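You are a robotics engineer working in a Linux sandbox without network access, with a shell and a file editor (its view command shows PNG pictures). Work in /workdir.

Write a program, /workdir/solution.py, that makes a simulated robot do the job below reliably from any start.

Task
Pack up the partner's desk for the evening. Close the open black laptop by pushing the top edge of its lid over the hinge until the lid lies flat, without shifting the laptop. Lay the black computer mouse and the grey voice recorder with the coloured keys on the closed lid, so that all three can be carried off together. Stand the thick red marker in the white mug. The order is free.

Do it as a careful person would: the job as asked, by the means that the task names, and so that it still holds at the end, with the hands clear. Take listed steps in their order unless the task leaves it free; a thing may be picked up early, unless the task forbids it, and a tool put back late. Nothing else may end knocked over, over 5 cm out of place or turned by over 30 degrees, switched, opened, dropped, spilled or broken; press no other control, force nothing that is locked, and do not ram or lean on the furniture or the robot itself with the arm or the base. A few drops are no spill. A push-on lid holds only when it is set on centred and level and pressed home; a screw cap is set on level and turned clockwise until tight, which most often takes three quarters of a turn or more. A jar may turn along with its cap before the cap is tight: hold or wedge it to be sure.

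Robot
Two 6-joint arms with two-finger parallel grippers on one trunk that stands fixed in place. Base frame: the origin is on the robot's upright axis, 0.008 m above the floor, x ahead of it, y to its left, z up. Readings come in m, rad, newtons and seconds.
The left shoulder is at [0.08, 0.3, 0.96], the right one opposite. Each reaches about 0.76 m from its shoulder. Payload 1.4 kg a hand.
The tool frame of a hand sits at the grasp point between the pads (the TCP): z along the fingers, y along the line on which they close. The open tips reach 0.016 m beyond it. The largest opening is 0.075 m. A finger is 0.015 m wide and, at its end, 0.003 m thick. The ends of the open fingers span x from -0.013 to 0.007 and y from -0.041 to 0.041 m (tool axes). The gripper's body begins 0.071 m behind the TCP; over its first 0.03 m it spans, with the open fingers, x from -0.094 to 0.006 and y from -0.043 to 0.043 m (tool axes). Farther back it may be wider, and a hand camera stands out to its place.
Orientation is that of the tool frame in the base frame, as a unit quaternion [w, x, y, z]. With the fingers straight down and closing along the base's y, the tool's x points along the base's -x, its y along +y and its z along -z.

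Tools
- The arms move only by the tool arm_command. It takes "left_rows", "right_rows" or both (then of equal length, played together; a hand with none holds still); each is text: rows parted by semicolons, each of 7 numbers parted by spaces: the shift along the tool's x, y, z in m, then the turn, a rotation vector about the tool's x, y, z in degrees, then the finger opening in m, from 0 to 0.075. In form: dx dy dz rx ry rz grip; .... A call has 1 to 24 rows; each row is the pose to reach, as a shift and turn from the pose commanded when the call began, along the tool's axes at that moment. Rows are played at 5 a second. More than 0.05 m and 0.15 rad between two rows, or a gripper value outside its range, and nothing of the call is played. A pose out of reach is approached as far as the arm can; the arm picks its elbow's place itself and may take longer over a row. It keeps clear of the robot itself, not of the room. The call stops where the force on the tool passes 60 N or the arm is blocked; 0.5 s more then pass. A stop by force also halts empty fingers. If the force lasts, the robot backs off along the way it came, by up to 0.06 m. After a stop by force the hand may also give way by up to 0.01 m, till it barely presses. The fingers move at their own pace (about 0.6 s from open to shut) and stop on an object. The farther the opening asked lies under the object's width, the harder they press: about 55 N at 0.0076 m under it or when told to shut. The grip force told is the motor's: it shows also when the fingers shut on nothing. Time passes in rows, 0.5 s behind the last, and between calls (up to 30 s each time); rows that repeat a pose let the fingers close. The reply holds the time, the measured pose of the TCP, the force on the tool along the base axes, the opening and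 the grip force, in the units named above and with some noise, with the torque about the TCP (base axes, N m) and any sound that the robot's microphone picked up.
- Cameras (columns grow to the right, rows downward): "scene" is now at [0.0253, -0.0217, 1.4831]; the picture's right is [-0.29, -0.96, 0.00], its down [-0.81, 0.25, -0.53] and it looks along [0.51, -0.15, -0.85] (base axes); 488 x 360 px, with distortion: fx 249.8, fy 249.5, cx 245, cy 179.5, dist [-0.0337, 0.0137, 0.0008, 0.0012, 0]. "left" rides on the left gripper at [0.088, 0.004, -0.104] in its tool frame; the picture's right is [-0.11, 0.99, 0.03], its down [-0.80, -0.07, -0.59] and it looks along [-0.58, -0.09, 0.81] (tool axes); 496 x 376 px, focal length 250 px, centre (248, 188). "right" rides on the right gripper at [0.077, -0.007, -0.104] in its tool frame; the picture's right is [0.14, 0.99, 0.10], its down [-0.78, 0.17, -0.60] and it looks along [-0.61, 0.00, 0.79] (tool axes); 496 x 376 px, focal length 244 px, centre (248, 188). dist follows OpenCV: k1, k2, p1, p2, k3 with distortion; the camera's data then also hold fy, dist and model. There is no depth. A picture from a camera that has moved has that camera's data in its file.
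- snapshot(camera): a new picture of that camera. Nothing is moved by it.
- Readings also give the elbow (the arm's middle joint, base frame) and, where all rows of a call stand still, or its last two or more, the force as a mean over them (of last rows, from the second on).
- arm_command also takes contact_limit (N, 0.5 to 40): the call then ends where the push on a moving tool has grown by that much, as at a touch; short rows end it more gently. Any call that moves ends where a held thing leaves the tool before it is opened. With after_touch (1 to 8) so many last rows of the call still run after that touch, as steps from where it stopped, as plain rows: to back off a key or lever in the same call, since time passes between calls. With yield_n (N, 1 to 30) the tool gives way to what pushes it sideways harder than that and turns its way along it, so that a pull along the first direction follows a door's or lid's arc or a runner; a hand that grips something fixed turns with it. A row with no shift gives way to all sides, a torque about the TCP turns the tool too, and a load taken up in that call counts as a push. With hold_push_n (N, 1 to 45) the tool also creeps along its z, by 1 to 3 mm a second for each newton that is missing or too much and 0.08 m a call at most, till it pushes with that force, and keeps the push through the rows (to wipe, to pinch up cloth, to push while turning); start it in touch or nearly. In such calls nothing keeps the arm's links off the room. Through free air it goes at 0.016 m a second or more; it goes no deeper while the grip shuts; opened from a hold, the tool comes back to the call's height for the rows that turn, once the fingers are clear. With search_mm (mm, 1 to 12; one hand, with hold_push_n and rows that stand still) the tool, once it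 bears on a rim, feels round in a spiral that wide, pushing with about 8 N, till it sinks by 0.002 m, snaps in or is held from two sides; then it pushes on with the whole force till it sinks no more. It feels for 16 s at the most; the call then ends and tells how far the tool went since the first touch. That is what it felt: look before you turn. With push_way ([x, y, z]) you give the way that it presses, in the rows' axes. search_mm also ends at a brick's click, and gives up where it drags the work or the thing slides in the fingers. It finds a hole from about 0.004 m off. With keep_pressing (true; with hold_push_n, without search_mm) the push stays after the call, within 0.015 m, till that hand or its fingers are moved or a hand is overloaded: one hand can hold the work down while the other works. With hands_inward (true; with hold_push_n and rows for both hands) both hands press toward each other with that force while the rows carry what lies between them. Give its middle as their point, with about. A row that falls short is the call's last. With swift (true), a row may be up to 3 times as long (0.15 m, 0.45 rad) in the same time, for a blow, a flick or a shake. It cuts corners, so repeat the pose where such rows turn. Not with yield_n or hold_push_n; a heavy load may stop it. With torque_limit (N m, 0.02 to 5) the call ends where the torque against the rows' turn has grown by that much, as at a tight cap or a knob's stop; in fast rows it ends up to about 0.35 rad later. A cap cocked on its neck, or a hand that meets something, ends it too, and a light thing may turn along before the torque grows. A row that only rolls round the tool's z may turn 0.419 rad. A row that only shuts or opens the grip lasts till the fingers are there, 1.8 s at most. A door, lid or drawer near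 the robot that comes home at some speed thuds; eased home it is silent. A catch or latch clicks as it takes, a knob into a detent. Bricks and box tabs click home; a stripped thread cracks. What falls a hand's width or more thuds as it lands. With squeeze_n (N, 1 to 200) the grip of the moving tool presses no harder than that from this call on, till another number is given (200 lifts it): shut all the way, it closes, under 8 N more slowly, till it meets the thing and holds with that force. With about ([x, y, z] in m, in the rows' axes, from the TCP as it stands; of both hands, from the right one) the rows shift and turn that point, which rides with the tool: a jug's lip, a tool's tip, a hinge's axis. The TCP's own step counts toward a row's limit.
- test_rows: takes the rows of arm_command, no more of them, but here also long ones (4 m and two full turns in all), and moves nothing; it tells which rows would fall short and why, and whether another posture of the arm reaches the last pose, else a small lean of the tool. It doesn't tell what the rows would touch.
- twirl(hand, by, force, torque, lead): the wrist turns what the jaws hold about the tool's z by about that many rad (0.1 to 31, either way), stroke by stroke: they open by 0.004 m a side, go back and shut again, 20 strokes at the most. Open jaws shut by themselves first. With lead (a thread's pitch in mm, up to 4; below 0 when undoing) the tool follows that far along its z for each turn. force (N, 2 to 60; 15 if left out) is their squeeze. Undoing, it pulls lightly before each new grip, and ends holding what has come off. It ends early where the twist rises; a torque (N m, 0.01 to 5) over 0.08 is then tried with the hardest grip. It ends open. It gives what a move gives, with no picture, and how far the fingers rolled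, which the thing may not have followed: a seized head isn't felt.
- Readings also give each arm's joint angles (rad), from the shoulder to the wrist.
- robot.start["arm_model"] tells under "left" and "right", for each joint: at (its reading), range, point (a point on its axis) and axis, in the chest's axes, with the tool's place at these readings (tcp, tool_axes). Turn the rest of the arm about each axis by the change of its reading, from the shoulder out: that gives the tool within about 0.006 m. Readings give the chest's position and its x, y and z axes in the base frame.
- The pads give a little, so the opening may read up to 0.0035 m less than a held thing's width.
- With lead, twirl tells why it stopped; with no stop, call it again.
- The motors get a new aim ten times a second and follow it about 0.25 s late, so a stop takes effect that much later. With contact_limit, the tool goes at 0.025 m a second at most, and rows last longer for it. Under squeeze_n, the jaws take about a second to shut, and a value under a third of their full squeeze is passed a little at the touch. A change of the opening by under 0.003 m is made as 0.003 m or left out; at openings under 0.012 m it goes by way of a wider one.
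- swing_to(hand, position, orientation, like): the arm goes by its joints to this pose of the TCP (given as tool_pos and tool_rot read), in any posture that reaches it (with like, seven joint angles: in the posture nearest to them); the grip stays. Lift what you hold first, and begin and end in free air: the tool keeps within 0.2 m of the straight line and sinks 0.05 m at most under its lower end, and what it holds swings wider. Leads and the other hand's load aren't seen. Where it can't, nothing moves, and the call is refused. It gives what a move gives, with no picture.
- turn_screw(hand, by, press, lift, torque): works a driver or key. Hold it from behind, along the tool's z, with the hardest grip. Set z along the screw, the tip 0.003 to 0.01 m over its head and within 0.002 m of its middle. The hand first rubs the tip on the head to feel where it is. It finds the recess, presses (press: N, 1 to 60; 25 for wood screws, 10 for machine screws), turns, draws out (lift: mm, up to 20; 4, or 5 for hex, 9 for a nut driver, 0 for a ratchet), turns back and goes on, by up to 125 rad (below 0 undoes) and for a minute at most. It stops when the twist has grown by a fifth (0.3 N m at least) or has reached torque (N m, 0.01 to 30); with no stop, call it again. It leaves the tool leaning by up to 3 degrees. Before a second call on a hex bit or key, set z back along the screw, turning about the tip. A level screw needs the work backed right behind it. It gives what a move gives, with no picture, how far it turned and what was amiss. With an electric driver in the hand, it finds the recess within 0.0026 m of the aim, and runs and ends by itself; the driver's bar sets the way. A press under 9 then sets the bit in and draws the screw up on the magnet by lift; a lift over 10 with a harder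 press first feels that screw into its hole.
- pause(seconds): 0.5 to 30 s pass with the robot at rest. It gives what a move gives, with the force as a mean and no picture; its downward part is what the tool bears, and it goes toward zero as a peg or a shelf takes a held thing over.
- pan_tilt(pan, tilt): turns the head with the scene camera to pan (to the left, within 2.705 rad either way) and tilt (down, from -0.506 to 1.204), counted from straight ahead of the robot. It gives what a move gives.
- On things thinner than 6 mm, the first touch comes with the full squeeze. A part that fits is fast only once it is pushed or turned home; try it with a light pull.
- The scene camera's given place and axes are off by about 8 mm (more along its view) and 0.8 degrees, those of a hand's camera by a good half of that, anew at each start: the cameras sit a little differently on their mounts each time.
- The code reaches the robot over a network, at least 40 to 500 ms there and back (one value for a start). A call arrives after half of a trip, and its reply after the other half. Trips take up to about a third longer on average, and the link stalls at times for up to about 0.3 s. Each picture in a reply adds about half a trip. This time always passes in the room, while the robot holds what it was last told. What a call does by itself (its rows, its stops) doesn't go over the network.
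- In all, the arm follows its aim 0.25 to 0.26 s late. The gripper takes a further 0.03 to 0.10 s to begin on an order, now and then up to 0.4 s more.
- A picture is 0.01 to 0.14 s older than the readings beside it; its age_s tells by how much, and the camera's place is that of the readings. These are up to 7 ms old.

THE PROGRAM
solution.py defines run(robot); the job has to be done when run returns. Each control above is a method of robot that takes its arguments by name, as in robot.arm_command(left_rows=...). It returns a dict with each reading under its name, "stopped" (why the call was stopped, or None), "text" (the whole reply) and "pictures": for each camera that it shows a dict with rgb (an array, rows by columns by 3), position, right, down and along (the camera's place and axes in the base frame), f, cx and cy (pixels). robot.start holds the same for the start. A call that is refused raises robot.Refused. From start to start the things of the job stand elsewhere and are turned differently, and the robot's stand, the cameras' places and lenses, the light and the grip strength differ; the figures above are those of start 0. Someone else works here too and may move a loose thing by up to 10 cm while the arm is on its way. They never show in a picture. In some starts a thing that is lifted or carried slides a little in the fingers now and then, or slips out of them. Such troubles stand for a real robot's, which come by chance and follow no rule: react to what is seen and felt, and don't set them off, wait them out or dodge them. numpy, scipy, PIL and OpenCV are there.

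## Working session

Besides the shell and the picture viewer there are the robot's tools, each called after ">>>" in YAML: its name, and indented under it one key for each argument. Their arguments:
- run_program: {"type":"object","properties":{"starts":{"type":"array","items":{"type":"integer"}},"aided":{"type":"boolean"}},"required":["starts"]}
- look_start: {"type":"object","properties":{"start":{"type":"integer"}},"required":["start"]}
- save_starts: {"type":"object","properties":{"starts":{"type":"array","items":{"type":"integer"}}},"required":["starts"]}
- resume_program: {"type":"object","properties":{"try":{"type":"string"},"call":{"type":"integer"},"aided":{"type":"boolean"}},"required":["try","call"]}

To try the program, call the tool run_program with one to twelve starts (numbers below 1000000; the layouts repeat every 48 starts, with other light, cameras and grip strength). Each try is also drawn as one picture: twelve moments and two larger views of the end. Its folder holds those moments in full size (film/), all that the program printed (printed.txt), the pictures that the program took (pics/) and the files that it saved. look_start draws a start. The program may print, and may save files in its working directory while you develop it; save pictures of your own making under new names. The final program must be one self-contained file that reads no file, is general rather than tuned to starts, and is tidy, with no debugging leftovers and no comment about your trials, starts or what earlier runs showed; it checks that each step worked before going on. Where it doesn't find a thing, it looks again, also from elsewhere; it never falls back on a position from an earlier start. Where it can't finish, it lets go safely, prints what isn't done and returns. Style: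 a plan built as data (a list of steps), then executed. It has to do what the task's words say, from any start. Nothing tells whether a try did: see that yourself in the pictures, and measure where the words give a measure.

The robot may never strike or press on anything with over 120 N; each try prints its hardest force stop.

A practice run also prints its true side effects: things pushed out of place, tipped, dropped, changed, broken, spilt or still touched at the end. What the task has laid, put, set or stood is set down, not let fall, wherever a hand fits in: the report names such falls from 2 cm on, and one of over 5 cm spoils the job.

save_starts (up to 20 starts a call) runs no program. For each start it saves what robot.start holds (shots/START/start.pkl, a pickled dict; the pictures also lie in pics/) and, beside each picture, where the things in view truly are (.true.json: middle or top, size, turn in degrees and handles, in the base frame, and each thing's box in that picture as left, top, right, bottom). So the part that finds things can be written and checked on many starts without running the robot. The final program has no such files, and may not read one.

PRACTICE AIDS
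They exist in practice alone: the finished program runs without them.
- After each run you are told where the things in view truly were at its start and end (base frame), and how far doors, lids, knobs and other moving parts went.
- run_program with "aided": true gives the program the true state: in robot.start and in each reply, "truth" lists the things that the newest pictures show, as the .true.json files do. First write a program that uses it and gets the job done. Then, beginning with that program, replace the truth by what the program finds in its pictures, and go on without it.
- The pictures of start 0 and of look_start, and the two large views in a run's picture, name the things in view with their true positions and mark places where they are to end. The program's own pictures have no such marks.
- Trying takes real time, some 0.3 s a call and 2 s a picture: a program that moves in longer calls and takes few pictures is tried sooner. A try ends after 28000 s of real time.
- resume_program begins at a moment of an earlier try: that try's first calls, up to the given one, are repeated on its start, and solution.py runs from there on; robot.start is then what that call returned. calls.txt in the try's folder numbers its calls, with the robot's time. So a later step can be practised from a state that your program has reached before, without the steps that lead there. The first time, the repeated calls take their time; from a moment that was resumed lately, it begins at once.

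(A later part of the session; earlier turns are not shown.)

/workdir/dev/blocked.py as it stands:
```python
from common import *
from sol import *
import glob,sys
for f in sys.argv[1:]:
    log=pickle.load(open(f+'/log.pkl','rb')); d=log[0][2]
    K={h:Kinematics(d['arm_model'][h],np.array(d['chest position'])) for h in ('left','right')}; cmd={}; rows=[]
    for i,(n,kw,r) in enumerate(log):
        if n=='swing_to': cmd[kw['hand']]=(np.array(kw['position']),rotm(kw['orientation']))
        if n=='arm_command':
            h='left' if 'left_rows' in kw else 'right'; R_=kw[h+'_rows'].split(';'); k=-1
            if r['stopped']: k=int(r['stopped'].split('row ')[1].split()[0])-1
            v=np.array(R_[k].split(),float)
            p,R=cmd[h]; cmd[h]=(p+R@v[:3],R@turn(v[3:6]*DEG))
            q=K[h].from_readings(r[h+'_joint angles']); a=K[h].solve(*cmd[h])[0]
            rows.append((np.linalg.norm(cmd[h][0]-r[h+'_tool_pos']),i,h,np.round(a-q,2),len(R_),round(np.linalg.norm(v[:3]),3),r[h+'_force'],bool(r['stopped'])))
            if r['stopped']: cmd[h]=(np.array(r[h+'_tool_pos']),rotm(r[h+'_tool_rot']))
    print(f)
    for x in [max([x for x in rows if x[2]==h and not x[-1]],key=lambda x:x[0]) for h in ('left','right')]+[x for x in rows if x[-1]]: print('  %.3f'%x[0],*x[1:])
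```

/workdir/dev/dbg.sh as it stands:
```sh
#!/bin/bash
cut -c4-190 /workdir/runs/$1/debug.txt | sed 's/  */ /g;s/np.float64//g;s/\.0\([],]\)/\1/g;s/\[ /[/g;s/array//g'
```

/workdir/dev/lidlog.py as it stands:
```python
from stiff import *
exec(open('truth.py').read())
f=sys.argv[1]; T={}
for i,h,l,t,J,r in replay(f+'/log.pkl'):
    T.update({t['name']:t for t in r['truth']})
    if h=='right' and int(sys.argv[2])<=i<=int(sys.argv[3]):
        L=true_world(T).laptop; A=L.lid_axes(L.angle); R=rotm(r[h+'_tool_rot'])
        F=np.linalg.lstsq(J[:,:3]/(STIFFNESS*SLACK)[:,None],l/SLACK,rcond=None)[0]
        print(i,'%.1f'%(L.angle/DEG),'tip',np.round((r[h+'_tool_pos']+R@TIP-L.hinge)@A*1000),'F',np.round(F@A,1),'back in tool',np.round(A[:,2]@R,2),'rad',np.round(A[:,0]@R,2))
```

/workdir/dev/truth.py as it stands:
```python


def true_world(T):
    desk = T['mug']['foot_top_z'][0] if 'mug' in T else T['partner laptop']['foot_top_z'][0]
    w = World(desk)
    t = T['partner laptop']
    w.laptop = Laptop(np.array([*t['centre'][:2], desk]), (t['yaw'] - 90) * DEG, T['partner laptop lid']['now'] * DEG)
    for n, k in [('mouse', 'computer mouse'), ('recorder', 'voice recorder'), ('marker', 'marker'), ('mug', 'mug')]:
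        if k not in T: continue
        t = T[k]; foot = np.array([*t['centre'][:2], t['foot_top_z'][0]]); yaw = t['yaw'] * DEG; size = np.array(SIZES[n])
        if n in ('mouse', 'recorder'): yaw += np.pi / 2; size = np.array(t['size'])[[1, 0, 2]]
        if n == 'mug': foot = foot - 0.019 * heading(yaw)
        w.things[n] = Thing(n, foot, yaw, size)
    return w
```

>>> run_program:
  starts: [4,10,16,8,0,1,7,9]
  aided: true

```text
start 4: the program ran to its end; ended at 55 s after 32 calls; force stops 0; side effects: none; picture: runs/009_start4/film.png
truly, at the start (base frame, m): partner laptop lid middle [0.682, -0.181, 0.898], turned to 101.5 degrees (shut 0.0, open 105.0); computer mouse middle [0.642, 0.173, 0.776], turned 101.0 degrees; partner laptop middle [0.536, -0.175, 0.766], turned -92.0 degrees; voice recorder middle [0.458, 0.126, 0.769], turned 97.0 degrees; marker middle [0.517, 0.249, 0.767], turned -71.0 degrees; mug middle [0.624, 0.305, 0.806], turned 178.0 degrees; partner laptop print key middle [0.574, -0.326, 0.772], slid to -0.0 (shut 0.0, open 0.002); voice recorder record key middle [0.462, 0.127, 0.782], slid to -0.0 (shut 0.0, open 0.002); voice recorder stop key middle [0.483, 0.13, 0.782], slid to -0.0 (shut 0.0, open 0.002); voice recorder play key middle [0.505, 0.132, 0.782], slid to -0.0 (shut 0.0, open 0.002); partner laptop power key middle [0.628, -0.328, 0.772], slid to -0.0 (shut 0.0, open 0.002)
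truly, at the end (base frame, m): partner laptop lid middle [0.681, -0.181, 0.898], turned to 101.2 degrees (shut 0.0, open 105.0); computer mouse middle [0.642, 0.173, 0.776], turned 101.0 degrees; partner laptop middle [0.536, -0.176, 0.766], turned -92.0 degrees; voice recorder middle [0.458, 0.126, 0.769], turned 97.0 degrees; marker middle [0.517, 0.249, 0.767], turned -71.0 degrees; mug middle [0.624, 0.305, 0.806], turned 178.0 degrees; partner laptop print key middle [0.575, -0.326, 0.773], slid to -0.0 (shut 0.0, open 0.002); voice recorder record key middle [0.462, 0.127, 0.782], slid to -0.0 (shut 0.0, open 0.002)
truly, parts that move: partner laptop lid turns from 0 (shut) to 105 (open) degrees: 101.5 at the start, 101.2 to 101.5 on the way, 101.2 at the end; partner laptop print key slides from 0 (shut) to 2 (open) mm: -0 at the start, -0 to -0 on the way, -0 at the end; voice recorder record key slides from 0 (shut) to 2 (open) mm: -0 at the start, -0 to -0 on the way, -0 at the end; voice recorder stop key slides from 0 (shut) to 2 (open) mm: -0 at the start, -0 to -0 on the way, -0 at the end; voice recorder play key slides from 0 (shut) to 2 (open) mm: -0 at the start, -0 to -0 on the way, -0 at the end; partner laptop power key slides from 0 (shut) to 2 (open) mm: -0 at the start, -0 to -0 on the way, -0 at the end
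the left arm was stopped: stopped in row 2 (left hand): the arm was blocked (hand on something outside); the commanded pose is now the measured one

start 10: the program ran to its end; ended at 84 s after 54 calls; force stops 0; side effects: none; picture: runs/009_start10/film.png
truly, at the start (base frame, m): partner laptop lid middle [0.553, -0.28, 0.882], turned to 105.0 degrees (shut 0.0, open 105.0); computer mouse middle [0.609, 0.191, 0.764], turned 176.0 degrees; partner laptop middle [0.504, -0.135, 0.751], turned -161.0 degrees; voice recorder middle [0.436, 0.139, 0.755], turned 134.0 degrees; marker middle [0.397, 0.294, 0.753], turned 103.0 degrees; mug middle [0.493, 0.313, 0.791], turned 107.0 degrees; voice recorder play key middle [0.471, 0.172, 0.768], slid to -0.0 (shut 0.0, open 0.002); voice recorder stop key middle [0.455, 0.157, 0.768], slid to -0.0 (shut 0.0, open 0.002); voice recorder record key middle [0.439, 0.142, 0.768], slid to -0.0 (shut 0.0, open 0.002); partner laptop power key middle [0.394, -0.275, 0.758], slid to -0.0 (shut 0.0, open 0.002); partner laptop print key middle [0.377, -0.224, 0.758], slid to -0.0 (shut 0.0, open 0.002); mobile phone middle [0.619, -0.724, 0.748], turned -78.0 degrees; summons sheet middle [0.698, 0.564, 0.744], its own corners [[0.527, 0.628, 0.745], [0.581, 0.425, 0.745], [0.868, 0.501, 0.745], [0.815, 0.704, 0.744]], 100% lying open; court diary middle [0.81, 0.307, 0.784], turned -73.0 degrees
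truly, at the end (base frame, m): partner laptop lid middle [0.476, -0.113, 0.764], turned to -0.0 degrees (shut 0.0, open 105.0); computer mouse middle [0.609, 0.191, 0.764], turned 176.0 degrees; partner laptop middle [0.476, -0.114, 0.75], turned -169.0 degrees; voice recorder middle [0.436, 0.139, 0.755], turned 134.0 degrees; marker middle [0.397, 0.294, 0.753], turned 103.0 degrees; mug middle [0.493, 0.313, 0.791], turned 107.0 degrees; voice recorder play key middle [0.471, 0.172, 0.768], slid to -0.0 (shut 0.0, open 0.002); voice recorder stop key middle [0.455, 0.157, 0.768], slid to -0.0 (shut 0.0, open 0.002); voice recorder record key middle [0.439, 0.142, 0.768], slid to -0.0 (shut 0.0, open 0.002)
truly, parts that move: partner laptop lid turns from 0 (shut) to 105 (open) degrees: 105 at the start, -0 to 105 on the way, -0 at the end; voice recorder play key slides from 0 (shut) to 2 (open) mm: -0 at the start, -0 to -0 on the way, -0 at the end; voice recorder stop key slides from 0 (shut) to 2 (open) mm: -0 at the start, -0 to -0 on the way, -0 at the end; voice recorder record key slides from 0 (shut) to 2 (open) mm: -0 at the start, -0 to -0 on the way, -0 at the end; partner laptop power key slides from 0 (shut) to 2 (open) mm: -0 at the start, -0 to -0 on the way, -0 at the end; partner laptop print key slides from 0 (shut) to 2 (open) mm: -0 at the start, -0 to -0 on the way, -0 at the end

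start 16: the program ran to its end; ended at 52 s after 26 calls; force stops 0; side effects: none; picture: runs/009_start16/film.png
truly, at the start (base frame, m): partner laptop lid middle [0.669, -0.204, 0.881], turned to 105.0 degrees (shut 0.0, open 105.0); computer mouse middle [0.607, 0.12, 0.762], turned 174.0 degrees; partner laptop middle [0.517, -0.194, 0.751], turned -94.0 degrees; voice recorder middle [0.425, 0.215, 0.755], turned -172.0 degrees; marker middle [0.396, 0.359, 0.753], turned -28.0 degrees; mug middle [0.546, 0.306, 0.791], turned 110.0 degrees; voice recorder play key middle [0.418, 0.262, 0.767], slid to -0.0 (shut 0.0, open 0.002); voice recorder stop key middle [0.421, 0.24, 0.767], slid to -0.0 (shut 0.0, open 0.002); voice recorder record key middle [0.424, 0.219, 0.767], slid to -0.0 (shut 0.0, open 0.002); partner laptop print key middle [0.55, -0.346, 0.758], slid to -0.0 (shut 0.0, open 0.002); partner laptop power key middle [0.603, -0.35, 0.758], slid to -0.0 (shut 0.0, open 0.002); court diary middle [0.825, 0.208, 0.784], turned -72.0 degrees; summons sheet middle [0.761, 0.52, 0.744], its own corners [[0.599, 0.602, 0.744], [0.63, 0.394, 0.744], [0.924, 0.439, 0.744], [0.892, 0.646, 0.744]], 100% lying open
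truly, at the end (base frame, m): partner laptop lid middle [0.669, -0.205, 0.881], turned to 104.9 degrees (shut 0.0, open 105.0); computer mouse middle [0.607, 0.12, 0.762], turned 174.0 degrees; partner laptop middle [0.517, -0.195, 0.751], turned -94.0 degrees; voice recorder middle [0.425, 0.215, 0.755], turned -172.0 degrees; marker middle [0.396, 0.359, 0.753], turned -28.0 degrees; mug middle [0.546, 0.306, 0.791], turned 110.0 degrees; voice recorder play key middle [0.418, 0.262, 0.767], slid to -0.0 (shut 0.0, open 0.002); voice recorder stop key middle [0.421, 0.24, 0.767], slid to -0.0 (shut 0.0, open 0.002); voice recorder record key middle [0.424, 0.219, 0.767], slid to -0.0 (shut 0.0, open 0.002); partner laptop print key middle [0.55, -0.346, 0.758], slid to -0.0 (shut 0.0, open 0.002)
truly, parts that move: partner laptop lid turns from 0 (shut) to 105 (open) degrees: 105 at the start, 104.9 to 105 on the way, 104.9 at the end; voice recorder play key slides from 0 (shut) to 2 (open) mm: -0 at the start, -0 to -0 on the way, -0 at the end; voice recorder stop key slides from 0 (shut) to 2 (open) mm: -0 at the start, -0 to -0 on the way, -0 at the end; voice recorder record key slides from 0 (shut) to 2 (open) mm: -0 at the start, -0 to -0 on the way, -0 at the end; partner laptop print key slides from 0 (shut) to 2 (open) mm: -0 at the start, -0 to -0 on the way, -0 at the end; partner laptop power key slides from 0 (shut) to 2 (open) mm: -0 at the start, -0 to -0 on the way, -0 at the end
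the left arm was stopped: stopped in row 3 (left hand): the arm was blocked (hand on something outside); the commanded pose is now the measured one

start 8: the program ran to its end; ended at 56 s after 27 calls; force stops 0; side effects: none; picture: runs/009_start8/film.png
truly, at the start (base frame, m): partner laptop lid middle [0.741, -0.101, 0.897], turned to 105.0 degrees (shut 0.0, open 105.0); computer mouse middle [0.625, 0.131, 0.78], turned 71.0 degrees; partner laptop middle [0.589, -0.122, 0.767], turned -82.0 degrees; voice recorder middle [0.452, 0.141, 0.77], turned -100.0 degrees; marker middle [0.422, 0.315, 0.768], turned -117.0 degrees; mug middle [0.593, 0.291, 0.807], turned 78.0 degrees; voice recorder play key middle [0.405, 0.15, 0.783], slid to -0.0 (shut 0.0, open 0.002); voice recorder stop key middle [0.426, 0.146, 0.783], slid to -0.0 (shut 0.0, open 0.002); voice recorder record key middle [0.448, 0.142, 0.783], slid to -0.0 (shut 0.0, open 0.002); partner laptop print key middle [0.654, -0.264, 0.774], slid to -0.0 (shut 0.0, open 0.002); partner laptop power key middle [0.706, -0.256, 0.774], slid to -0.0 (shut 0.0, open 0.002); summons sheet middle [0.765, 0.515, 0.76], its own corners [[0.599, 0.591, 0.76], [0.638, 0.384, 0.76], [0.93, 0.44, 0.76], [0.891, 0.646, 0.76]], 100% lying open
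truly, at the end (base frame, m): partner laptop lid middle [0.74, -0.101, 0.897], turned to 104.8 degrees (shut 0.0, open 105.0); computer mouse middle [0.625, 0.131, 0.78], turned 71.0 degrees; partner laptop middle [0.589, -0.122, 0.767], turned -82.0 degrees; voice recorder middle [0.452, 0.141, 0.77], turned -100.0 degrees; marker middle [0.422, 0.315, 0.768], turned -117.0 degrees; mug middle [0.593, 0.291, 0.807], turned 78.0 degrees; voice recorder play key middle [0.405, 0.15, 0.783], slid to -0.0 (shut 0.0, open 0.002); voice recorder stop key middle [0.426, 0.146, 0.783], slid to -0.0 (shut 0.0, open 0.002); voice recorder record key middle [0.448, 0.142, 0.783], slid to -0.0 (shut 0.0, open 0.002)
truly, parts that move: partner laptop lid turns from 0 (shut) to 105 (open) degrees: 105 at the start, 104.8 to 105.2 on the way, 104.8 at the end; voice recorder play key slides from 0 (shut) to 2 (open) mm: -0 at the start, -0 to -0 on the way, -0 at the end; voice recorder stop key slides from 0 (shut) to 2 (open) mm: -0 at the start, -0 to -0 on the way, -0 at the end; voice recorder record key slides from 0 (shut) to 2 (open) mm: -0 at the start, -0 to -0 on the way, -0 at the end; partner laptop print key slides from 0 (shut) to 2 (open) mm: -0 at the start, -0 to -0 on the way, -0 at the end; partner laptop power key slides from 0 (shut) to 2 (open) mm: -0 at the start, -0 to -0 on the way, -0 at the end
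the right arm was stopped: stopped in row 6 (right hand): the arm was blocked (hand on something outside); the commanded pose is now the measured one

start 0: the program ran to its end; ended at 80 s after 51 calls; force stops 0; side effects: none; picture: runs/009_start0/film.png
truly, at the start (base frame, m): partner laptop lid middle [0.522, -0.343, 0.879], turned to 105.0 degrees (shut 0.0, open 105.0); computer mouse middle [0.7, 0.03, 0.761], turned 54.0 degrees; partner laptop middle [0.535, -0.191, 0.749], turned 175.0 degrees; voice recorder middle [0.553, 0.064, 0.753], turned -77.0 degrees; marker middle [0.496, 0.194, 0.751], turned 28.0 degrees; mug middle [0.648, 0.178, 0.79], turned 171.0 degrees; voice recorder play key middle [0.506, 0.053, 0.766], slid to -0.0 (shut 0.0, open 0.002); voice recorder stop key middle [0.527, 0.059, 0.766], slid to -0.0 (shut 0.0, open 0.002); voice recorder record key middle [0.549, 0.064, 0.766], slid to -0.0 (shut 0.0, open 0.002); partner laptop power key middle [0.379, -0.275, 0.755], slid to -0.0 (shut 0.0, open 0.002); partner laptop print key middle [0.383, -0.222, 0.755], slid to -0.0 (shut 0.0, open 0.002); mobile phone middle [0.54, -0.866, 0.747], turned -90.0 degrees
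truly, at the end (base frame, m): partner laptop lid middle [0.535, -0.19, 0.763], turned to -0.0 degrees (shut 0.0, open 105.0); computer mouse middle [0.7, 0.03, 0.761], turned 54.0 degrees; partner laptop middle [0.535, -0.191, 0.749], turned 175.0 degrees; voice recorder middle [0.553, 0.064, 0.753], turned -77.0 degrees; marker middle [0.496, 0.194, 0.751], turned 28.0 degrees; mug middle [0.648, 0.178, 0.79], turned 171.0 degrees
truly, parts that move: partner laptop lid turns from 0 (shut) to 105 (open) degrees: 105 at the start, -0 to 105 on the way, -0 at the end; voice recorder play key slides from 0 (shut) to 2 (open) mm: -0 at the start, -0 to -0 on the way, -0 at the end; voice recorder stop key slides from 0 (shut) to 2 (open) mm: -0 at the start, -0 to -0 on the way, -0 at the end; voice recorder record key slides from 0 (shut) to 2 (open) mm: -0 at the start, -0 to -0 on the way, -0 at the end; partner laptop power key slides from 0 (shut) to 2 (open) mm: -0 at the start, -0 to -0 on the way, -0 at the end; partner laptop print key slides from 0 (shut) to 2 (open) mm: -0 at the start, -0 to -0 on the way, -0 at the end

start 1: the program ran to its end; ended at 73 s after 45 calls; force stops 0; side effects: none; picture: runs/009_start1/film.png
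truly, at the start (base frame, m): partner laptop lid middle [0.542, -0.172, 0.88], turned to 101.3 degrees (shut 0.0, open 105.0); computer mouse middle [0.561, 0.169, 0.758], turned -84.0 degrees; partner laptop middle [0.513, -0.029, 0.748], turned -169.0 degrees; voice recorder middle [0.39, 0.162, 0.751], turned -79.0 degrees; marker middle [0.385, 0.238, 0.749], turned 20.0 degrees; mug middle [0.498, 0.31, 0.788], turned -179.0 degrees; voice recorder record key middle [0.386, 0.162, 0.764], slid to -0.0 (shut 0.0, open 0.002); voice recorder stop key middle [0.364, 0.157, 0.764], slid to -0.0 (shut 0.0, open 0.002); partner laptop power key middle [0.386, -0.154, 0.755], slid to -0.0 (shut 0.0, open 0.002); voice recorder play key middle [0.343, 0.153, 0.764], slid to -0.0 (shut 0.0, open 0.002); partner laptop print key middle [0.375, -0.102, 0.755], slid to -0.0 (shut 0.0, open 0.002); court diary middle [0.788, 0.299, 0.78], turned -76.0 degrees; summons sheet middle [0.687, 0.561, 0.741], its own corners [[0.519, 0.631, 0.741], [0.564, 0.426, 0.741], [0.854, 0.49, 0.741], [0.809, 0.695, 0.74]], 100% lying open; paper stack middle [0.817, 0.3, 0.754], turned -76.0 degrees
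truly, at the end (base frame, m): partner laptop lid middle [0.513, -0.028, 0.762], turned to -0.0 degrees (shut 0.0, open 105.0); computer mouse middle [0.561, 0.169, 0.758], turned -84.0 degrees; partner laptop middle [0.513, -0.029, 0.748], turned -169.0 degrees; voice recorder middle [0.39, 0.162, 0.751], turned -79.0 degrees; marker middle [0.385, 0.238, 0.749], turned 20.0 degrees; mug middle [0.498, 0.31, 0.788], turned -179.0 degrees; voice recorder play key middle [0.343, 0.153, 0.764], slid to -0.0 (shut 0.0, open 0.002); voice recorder stop key middle [0.364, 0.157, 0.764], slid to -0.0 (shut 0.0, open 0.002); voice recorder record key middle [0.386, 0.162, 0.764], slid to -0.0 (shut 0.0, open 0.002)
truly, parts that move: partner laptop lid turns from 0 (shut) to 105 (open) degrees: 101.3 at the start, -0 to 101.3 on the way, -0 at the end; voice recorder record key slides from 0 (shut) to 2 (open) mm: -0 at the start, -0 to -0 on the way, -0 at the end; voice recorder stop key slides from 0 (shut) to 2 (open) mm: -0 at the start, -0 to -0 on the way, -0 at the end; partner laptop power key slides from 0 (shut) to 2 (open) mm: -0 at the start, -0 to -0 on the way, -0 at the end; voice recorder play key slides from 0 (shut) to 2 (open) mm: -0 at the start, -0 to -0 on the way, -0 at the end; partner laptop print key slides from 0 (shut) to 2 (open) mm: -0 at the start, -0 to -0 on the way, -0 at the end

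start 7: the program ran to its end; ended at 53 s after 28 calls; force stops 0; side effects: none; picture: runs/009_start7/film.png
truly, at the start (base frame, m): partner laptop lid middle [0.476, -0.271, 0.885], turned to 105.0 degrees (shut 0.0, open 105.0); computer mouse middle [0.591, 0.054, 0.767], turned -90.0 degrees; partner laptop middle [0.49, -0.119, 0.755], turned 175.0 degrees; voice recorder middle [0.408, 0.135, 0.758], turned 91.0 degrees; marker middle [0.416, 0.276, 0.756], turned 173.0 degrees; mug middle [0.549, 0.222, 0.795], turned 63.0 degrees; voice recorder record key middle [0.412, 0.135, 0.771], slid to -0.0 (shut 0.0, open 0.002); voice recorder stop key middle [0.434, 0.135, 0.771], slid to -0.0 (shut 0.0, open 0.002); voice recorder play key middle [0.456, 0.135, 0.771], slid to -0.0 (shut 0.0, open 0.002); partner laptop power key middle [0.332, -0.202, 0.762], slid to -0.0 (shut 0.0, open 0.002); partner laptop print key middle [0.337, -0.149, 0.762], slid to -0.0 (shut 0.0, open 0.002); summons sheet middle [0.777, 0.434, 0.748], its own corners [[0.626, 0.535, 0.748], [0.632, 0.325, 0.748], [0.928, 0.333, 0.748], [0.923, 0.543, 0.747]], 100% lying open
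truly, at the end (base frame, m): partner laptop lid middle [0.476, -0.271, 0.885], turned to 104.8 degrees (shut 0.0, open 105.0); computer mouse middle [0.591, 0.054, 0.767], turned -90.0 degrees; partner laptop middle [0.49, -0.119, 0.755], turned 175.0 degrees; voice recorder middle [0.408, 0.135, 0.758], turned 91.0 degrees; marker middle [0.416, 0.276, 0.756], turned 173.0 degrees; mug middle [0.549, 0.222, 0.795], turned 63.0 degrees; partner laptop power key middle [0.332, -0.202, 0.762], slid to -0.0 (shut 0.0, open 0.002); partner laptop print key middle [0.337, -0.149, 0.762], slid to -0.0 (shut 0.0, open 0.002); voice recorder record key middle [0.412, 0.135, 0.771], slid to -0.0 (shut 0.0, open 0.002); voice recorder stop key middle [0.434, 0.135, 0.771], slid to -0.0 (shut 0.0, open 0.002); voice recorder play key middle [0.456, 0.135, 0.771], slid to -0.0 (shut 0.0, open 0.002)
truly, parts that move: partner laptop lid turns from 0 (shut) to 105 (open) degrees: 105 at the start, 104.8 to 105 on the way, 104.8 at the end; voice recorder record key slides from 0 (shut) to 2 (open) mm: -0 at the start, -0 to -0 on the way, -0 at the end; voice recorder stop key slides from 0 (shut) to 2 (open) mm: -0 at the start, -0 to -0 on the way, -0 at the end; voice recorder play key slides from 0 (shut) to 2 (open) mm: -0 at the start, -0 to -0 on the way, -0 at the end; partner laptop power key slides from 0 (shut) to 2 (open) mm: -0 at the start, -0 to -0 on the way, -0 at the end; partner laptop print key slides from 0 (shut) to 2 (open) mm: -0 at the start, -0 to -0 on the way, -0 at the end
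the left arm was stopped: stopped in row 1 (left hand): the arm was blocked (hand on something outside); the commanded pose is now the measured one

start 9: the program ran to its end; ended at 112 s after 64 calls; force stops 0; side effects: none; picture: runs/009_start9/film.png
truly, at the start (base frame, m): partner laptop lid middle [0.582, -0.206, 0.881], turned to 105.0 degrees (shut 0.0, open 105.0); computer mouse middle [0.643, 0.152, 0.762], turned 75.0 degrees; partner laptop middle [0.585, -0.054, 0.751], turned 179.0 degrees; voice recorder middle [0.477, 0.182, 0.755], turned 10.0 degrees; marker middle [0.443, 0.379, 0.753], turned 77.0 degrees; mug middle [0.526, 0.36, 0.791], turned -150.0 degrees; voice recorder record key middle [0.478, 0.178, 0.768], slid to -0.0 (shut 0.0, open 0.002); partner laptop power key middle [0.434, -0.148, 0.758], slid to -0.0 (shut 0.0, open 0.002); voice recorder stop key middle [0.482, 0.156, 0.768], slid to -0.0 (shut 0.0, open 0.002); voice recorder play key middle [0.485, 0.134, 0.768], slid to -0.0 (shut 0.0, open 0.002); partner laptop print key middle [0.435, -0.094, 0.758], slid to -0.0 (shut 0.0, open 0.002)
truly, at the end (base frame, m): partner laptop lid middle [0.576, -0.014, 0.765], turned to -0.0 degrees (shut 0.0, open 105.0); computer mouse middle [0.643, 0.152, 0.762], turned 75.0 degrees; partner laptop middle [0.576, -0.015, 0.751], turned 172.0 degrees; voice recorder middle [0.464, 0.26, 0.755], turned 16.0 degrees; marker middle [0.437, 0.391, 0.752], turned 73.0 degrees; mug middle [0.526, 0.36, 0.791], turned -150.0 degrees; voice recorder record key middle [0.465, 0.256, 0.768], slid to -0.0 (shut 0.0, open 0.002); voice recorder stop key middle [0.471, 0.235, 0.768], slid to -0.0 (shut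 0.0, open 0.002); voice recorder play key middle [0.477, 0.214, 0.768], slid to -0.0 (shut 0.0, open 0.002)
truly, parts that move: partner laptop lid turns from 0 (shut) to 105 (open) degrees: 105 at the start, -0 to 105 on the way, -0 at the end; voice recorder record key slides from 0 (shut) to 2 (open) mm: -0 at the start, -0 to -0 on the way, -0 at the end; partner laptop power key slides from 0 (shut) to 2 (open) mm: -0 at the start, -0 to -0 on the way, -0 at the end; voice recorder stop key slides from 0 (shut) to 2 (open) mm: -0 at the start, -0 to -0 on the way, -0 at the end; voice recorder play key slides from 0 (shut) to 2 (open) mm: -0 at the start, -0 to -0 on the way, -0 at the end; partner laptop print key slides from 0 (shut) to 2 (open) mm: -0 at the start, -0 to -0 on the way, -0 at the end
```

```bash
cd /workdir/dev; for s in 4 7 8; do echo == $s; ./dbg.sh 009_start$s | tail -n +3 | grep -v "arm was" | tail -8; done; for s in 0 1; do ./dbg.sh 009_start$s | grep "lid [89]" | head -2; done; echo == 9;  ./dbg.sh 009_start9 | tail -n +3| grep -v held; python3 blocked.py ../runs/009_start{4,7,16,8} | grep True
```

```text
== 4
 lid 100 38.0 [-13.5 1. -5.4] (101.5, [0, -1], 0, 0)
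 held [-4. 10. -16.] [3.5 0.1 -23.1]
 lid 99 37.0 [-14.9 1.3 -8.5] (101.4, [0, -1], 0, 0)
 held [-7. 12. -22.] [4.6 0.6 -28.9]
 lid 98 36.0 [-17. 1.9 -10.6] (101.3, [0, -1], 0, 0)
 lid 98 37.0 [-17.1 2.2 -10.7] (101.3, [0, -1], 0, 0)
 lid 98 37.0 [-16.9 2.3 -10.9] (101.3, [0, -1], 0, 0)
 lid 98 37.0 [-17.1 2.5 -11.3] (101.2, [0, -1], 0, 0)
== 7
 held [-0. 4. -6.] [-0.6 0.4 -6.7]
 lid 105 -4.0 [-0.8 0. -3.8] (105, [0, 0], 0, 0)
 held [-3. 5. -10.] [-1.2 -2.5 -19.2]
 lid 105 -5.0 [-4. -0.1 -7.2] (105, [0, 0], 0, 0)
 held [-6. 7. -15.] [-1.8 -4. -25.9]
 lid 105 -5.0 [-7.1 -0.2 -10.3] (104.9, [0, 0], 0, 0)
 held [-8. 8. -18.] [-2.3 -5.2 -31.9]
 lid 105 -5.0 [-9.7 -0.3 -13.1] (104.8, [0, 0], 0, 0)
== 8
 plan left 1.4507 ((40.0), (40.999999999999915))
 held [1. 4. 6.] [1.5 0.2 -9.3]
 held [-0. 2. 2.] [2.7 -0. -18.4]
 lid 104 10.0 [-12.6 -0.4 -3.1] (105.2, [0, 0], 0, 0)
 lid 103 9.0 [-13.1 -2.3 -8.9] (104.9, [0, 0], 0, 0)
 lid 96 -4.0 [-7.5 0.3 -8.8] (98.4, [0, 0], 0, 0)
 lid 89 -3.0 [-5.6 0.6 -8.4] (91.1, [0, 0], 0, 0)
 lid 99 -6.0 [-3.5 0.3 -3.8] (97.7, [0, 0], 0, 0)
 lid 94 -7.0 [-2.6 0.9 -3.7] (93.3, [0, 0], 0, 0)
== 9
 plan right 0.178 ((40.0), (36.999999999999915))
 lid 105 -8.0 [-0.4 0.9 -2.8] (105, [0, 0], 0, 0)
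 lid 105 -8.0 [-2.8 0.6 -5.5] (105, [0, 0], 0, 0)
 lid 105 -8.0 [-5. 0.5 -8.1] (104.9, [0, 0], 0, 0)
 lid 105 -9.0 [-7.2 0.3 -10.4] (104.9, [0, 0], 0, 0)
 lid 105 -9.0 [-9.4 0.1 -12.4] (104.8, [0, 0], 0, 0)
 lid 104 -9.0 [-10.9 0.1 -14.5] (104.7, [0, 0], 0, 0)
 lid 104 -9.0 [-13.1 0.1 -16. ] (104.4, [0, 0], 0, 0)
 lid 101 -10.0 [-13.1 0.5 -16.8] (101.8, [0, 0], 0, 0)
 lid 96 -10.0 [-12.5 0.7 -16.7] (97.1, [0, 0], 0, 0)
 lid 89 -8.0 [-9.4 0.5 -16.3] (90.5, [0, 0], 0, 0)
 lid 82 -7.0 [-9.1 0.4 -16. ] (83.9, [0, 0], 0, 0)
 lid 79 -7.0 [-7.7 -0.3 -17.4] (79.7, [0, 0], 0, 0)
 lid 77 -8.0 [-6.1 0.6 -18.8] (77.2, [0, 0], 0, 0)
 lid 77 -8.0 [-6.2 0.6 -20.2] (77.2, [0, 0], 0, 0)
 lid 76 -10.0 [-5.5 1.2 -20.8] (76.1, [0, 0], 0, 0)
 lid 75 -11.0 [-5.1 1.6 -21. ] (75.4, [0, 0], 0, 0)
 lid 74 -14.0 [-3.9 1.9 -20.6] (74, [0, 0], 0, 0)
 lid 71 -17.0 [-2.5 2.1 -20.2] (72.7, [0, 0], 0, 0)
 lid 67 -16.0 [-2.5 1.6 -20. ] (68.4, [0, 0], 0, 0)
 lid 62 -16.0 [-2.3 1.3 -20.1] (64, [0, 0], 0, 0)
 lid 57 -16.0 [-0.4 1.5 -19.8] (58.2, [0, 0], 0, 0)
 lid 51 -15.0 [2.7 1.3 -19.5] (52.6, [0, 0], 0, 0)
 lid 45 -15.0 [2.2 0.7 -20.4] (47.2, [0, 0], 0, 0)
 lid 39 -16.0 [2.4 1.6 -19.9] (40.5, [0, 0], 0, 0)
 leaving
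 call 46 ['left hand out of reach, approached as far as the arm can: row 4 (row 4: the arm would meet the other arm; short by 0.017 m and 0.052 rad)']
 call 47 ['left hand out of reach, approached as far as the arm can: row 1 (row 1: the arm would meet the other arm; short by 0.013 m and 0.0 rad)']
 lid 30 20.0 [-3.6 -0. -18.6] (39.7, [-9, 39], -7, 0)
 lid 26 22.0 [-4.4 -1.3 -21.2] (34.5, [-9, 39], -7, 0)
 lid 20 24.0 [-2.9 -0.2 -20.9] (28.2, [-9, 39], -7, 0)
 lid 15 25.0 [-2.6 -0.3 -20.8] (21.1, [-9, 39], -7, 0)
 lid 10 25.0 [-3.3 0.1 -20.6] (15.4, [-9, 39], -7, 0)
 lid 5 24.0 [-3.4 -0. -21.1] (10.5, [-9, 39], -7, 0)
 home 0.0299 0.0208 (2.2, [-9, 39], -7, 0)
 call 58 ['heard: thud']
 home 0.0132 0.0076 (-0, [-9, 39], -7, 0)
 home 0.0007 0.0069 (-0, [-9, 39], -7, 0)
 end (-0, [-9, 39], -7, 0)
  0.222 25 left [ 0.02  0.2   0.08  0.33 -0.39  0.12] 2 0.033 [-2.8, 1.0, 1.6] True
  0.238 21 left [-0.04  0.21  0.09  0.46 -0.21  0.11] 1 0.019 [-1.2, 2.6, 3.1] True
  0.272 19 left [ 0.03  0.24  0.08  0.45 -0.45  0.13] 3 0.059 [-7.0, 3.5, 7.0] True
  0.242 19 right [-0.03  0.22  0.1   0.4  -0.27  0.11] 6 0.11 [-2.2, -3.1, 2.3] True
```

```bash
cd /workdir/dev; python3 lidlog.py ../runs/009_start4 8 21; python3 lidlog.py ../runs/009_start16 8 21; sed -i "s/if h=='right' and/if h==(sys.argv[4] if len(sys.argv)>4 else 'right') and/" lidlog.py;  python3 lidlog.py ../runs/009_start8 8 21 left; for s in 0 1 10; do ./dbg.sh 009_start$s | grep "lid [0-9]" | sed -n '6,7p'; done; ls ../runs | tail -12
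```

```text
8 101.5 tip [ 290. -130.   13.] F [-1.2  0.1 -0.5] back in tool [-0.28 -0.56  0.78] rad [-0.93  0.36 -0.08]
13 101.5 tip [ 280. -132.   22.] F [-0.2 -0.9  0.7] back in tool [-0.27 -0.56  0.78] rad [-0.93  0.35 -0.07]
14 101.5 tip [ 278. -138.   19.] F [-3.4  0.2  0.1] back in tool [-0.18 -0.6   0.78] rad [-0.95  0.32  0.03]
16 101.5 tip [ 270. -140.   18.] F [-14.1   1.1  -2.7] back in tool [-0.19 -0.6   0.78] rad [-0.95  0.32  0.01]
17 101.5 tip [ 269. -140.   15.] F [-13.5   1.   -5.2] back in tool [-0.21 -0.6   0.77] rad [-0.95  0.33 -0.01]
19 101.4 tip [ 267. -141.   11.] F [-15.1   1.2  -7.6] back in tool [-0.24 -0.59  0.77] rad [-0.94  0.34 -0.03]
21 101.3 tip [ 266. -142.   11.] F [-17.6   1.7  -9.5] back in tool [-0.24 -0.59  0.77] rad [-0.94  0.34 -0.04]
8 105.0 tip [ 294. -135.   16.] F [ 0.5  0.6 -1.4] back in tool [-0.27 -0.55  0.79] rad [-0.94  0.34 -0.08]
13 105.0 tip [ 254. -136.   30.] F [ 0.8  1.1 -2. ] back in tool [-0.29 -0.54  0.79] rad [-0.93  0.35 -0.1 ]
14 105.0 tip [ 241. -134.   27.] F [-1.3 -0.2 -0.1] back in tool [-0.24 -0.57  0.79] rad [-0.94  0.33 -0.05]
16 105.0 tip [ 234. -134.   26.] F [-10.8   1.8  -6.4] back in tool [-0.25 -0.56  0.79] rad [-0.94  0.33 -0.07]
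18 104.9 tip [ 232. -135.   24.] F [-14.3   1.5 -12.4] back in tool [-0.27 -0.56  0.78] rad [-0.94  0.33 -0.08]
8 105.0 tip [ 298. -140.   13.] F [1.4 2.7 2.9] back in tool [-0.01  0.61  0.79] rad [-0.95 -0.25  0.18]
14 105.0 tip [ 247. -137.   30.] F [2.9 1.  0.5] back in tool [-0.07  0.59  0.8 ] rad [-0.96 -0.26  0.11]
15 105.2 tip [ 259. -138.   25.] F [-1.1  0.9  1.2] back in tool [0.02 0.63 0.78] rad [-0.95 -0.23  0.22]
17 105.2 tip [ 247. -134.   21.] F [-12.6  -0.3  -2.7] back in tool [-0.03  0.62  0.78] rad [-0.96 -0.24  0.16]
18 104.9 tip [ 245. -133.   19.] F [-13.3  -2.   -8.2] back in tool [-0.05  0.63  0.78] rad [-0.96 -0.25  0.13]
20 104.8 tip [ 277. -142.   -5.] F [-18.9  -3.   -9. ] back in tool [-0.05  0.62  0.78] rad [-0.96 -0.25  0.14]
 lid 96 -4.0 [-7.5 0.3 -8.8] (98.4, [0, 0], 0, 0)
 lid 89 -3.0 [-5.6 0.6 -8.4] (91.1, [0, 0], 0, 0)
 lid 76 -5.0 [-0.5 1. -4.1] (74.4, [0, 0], 0, 0)
 lid 71 -7.0 [0.1 0.3 -4.7] (68.6, [0, 0], 0, 0)
 lid 98 -8.0 [-9.7 0.9 -12.4] (99, [0, 0], 0, 1)
 lid 90 -7.0 [-8.3 0.8 -12. ] (92.6, [0, 0], 0, 1)
008_start16
008_start2
008_start4
008_start52
009_start0
009_start1
009_start10
009_start16
009_start4
009_start7
009_start8
009_start9
```

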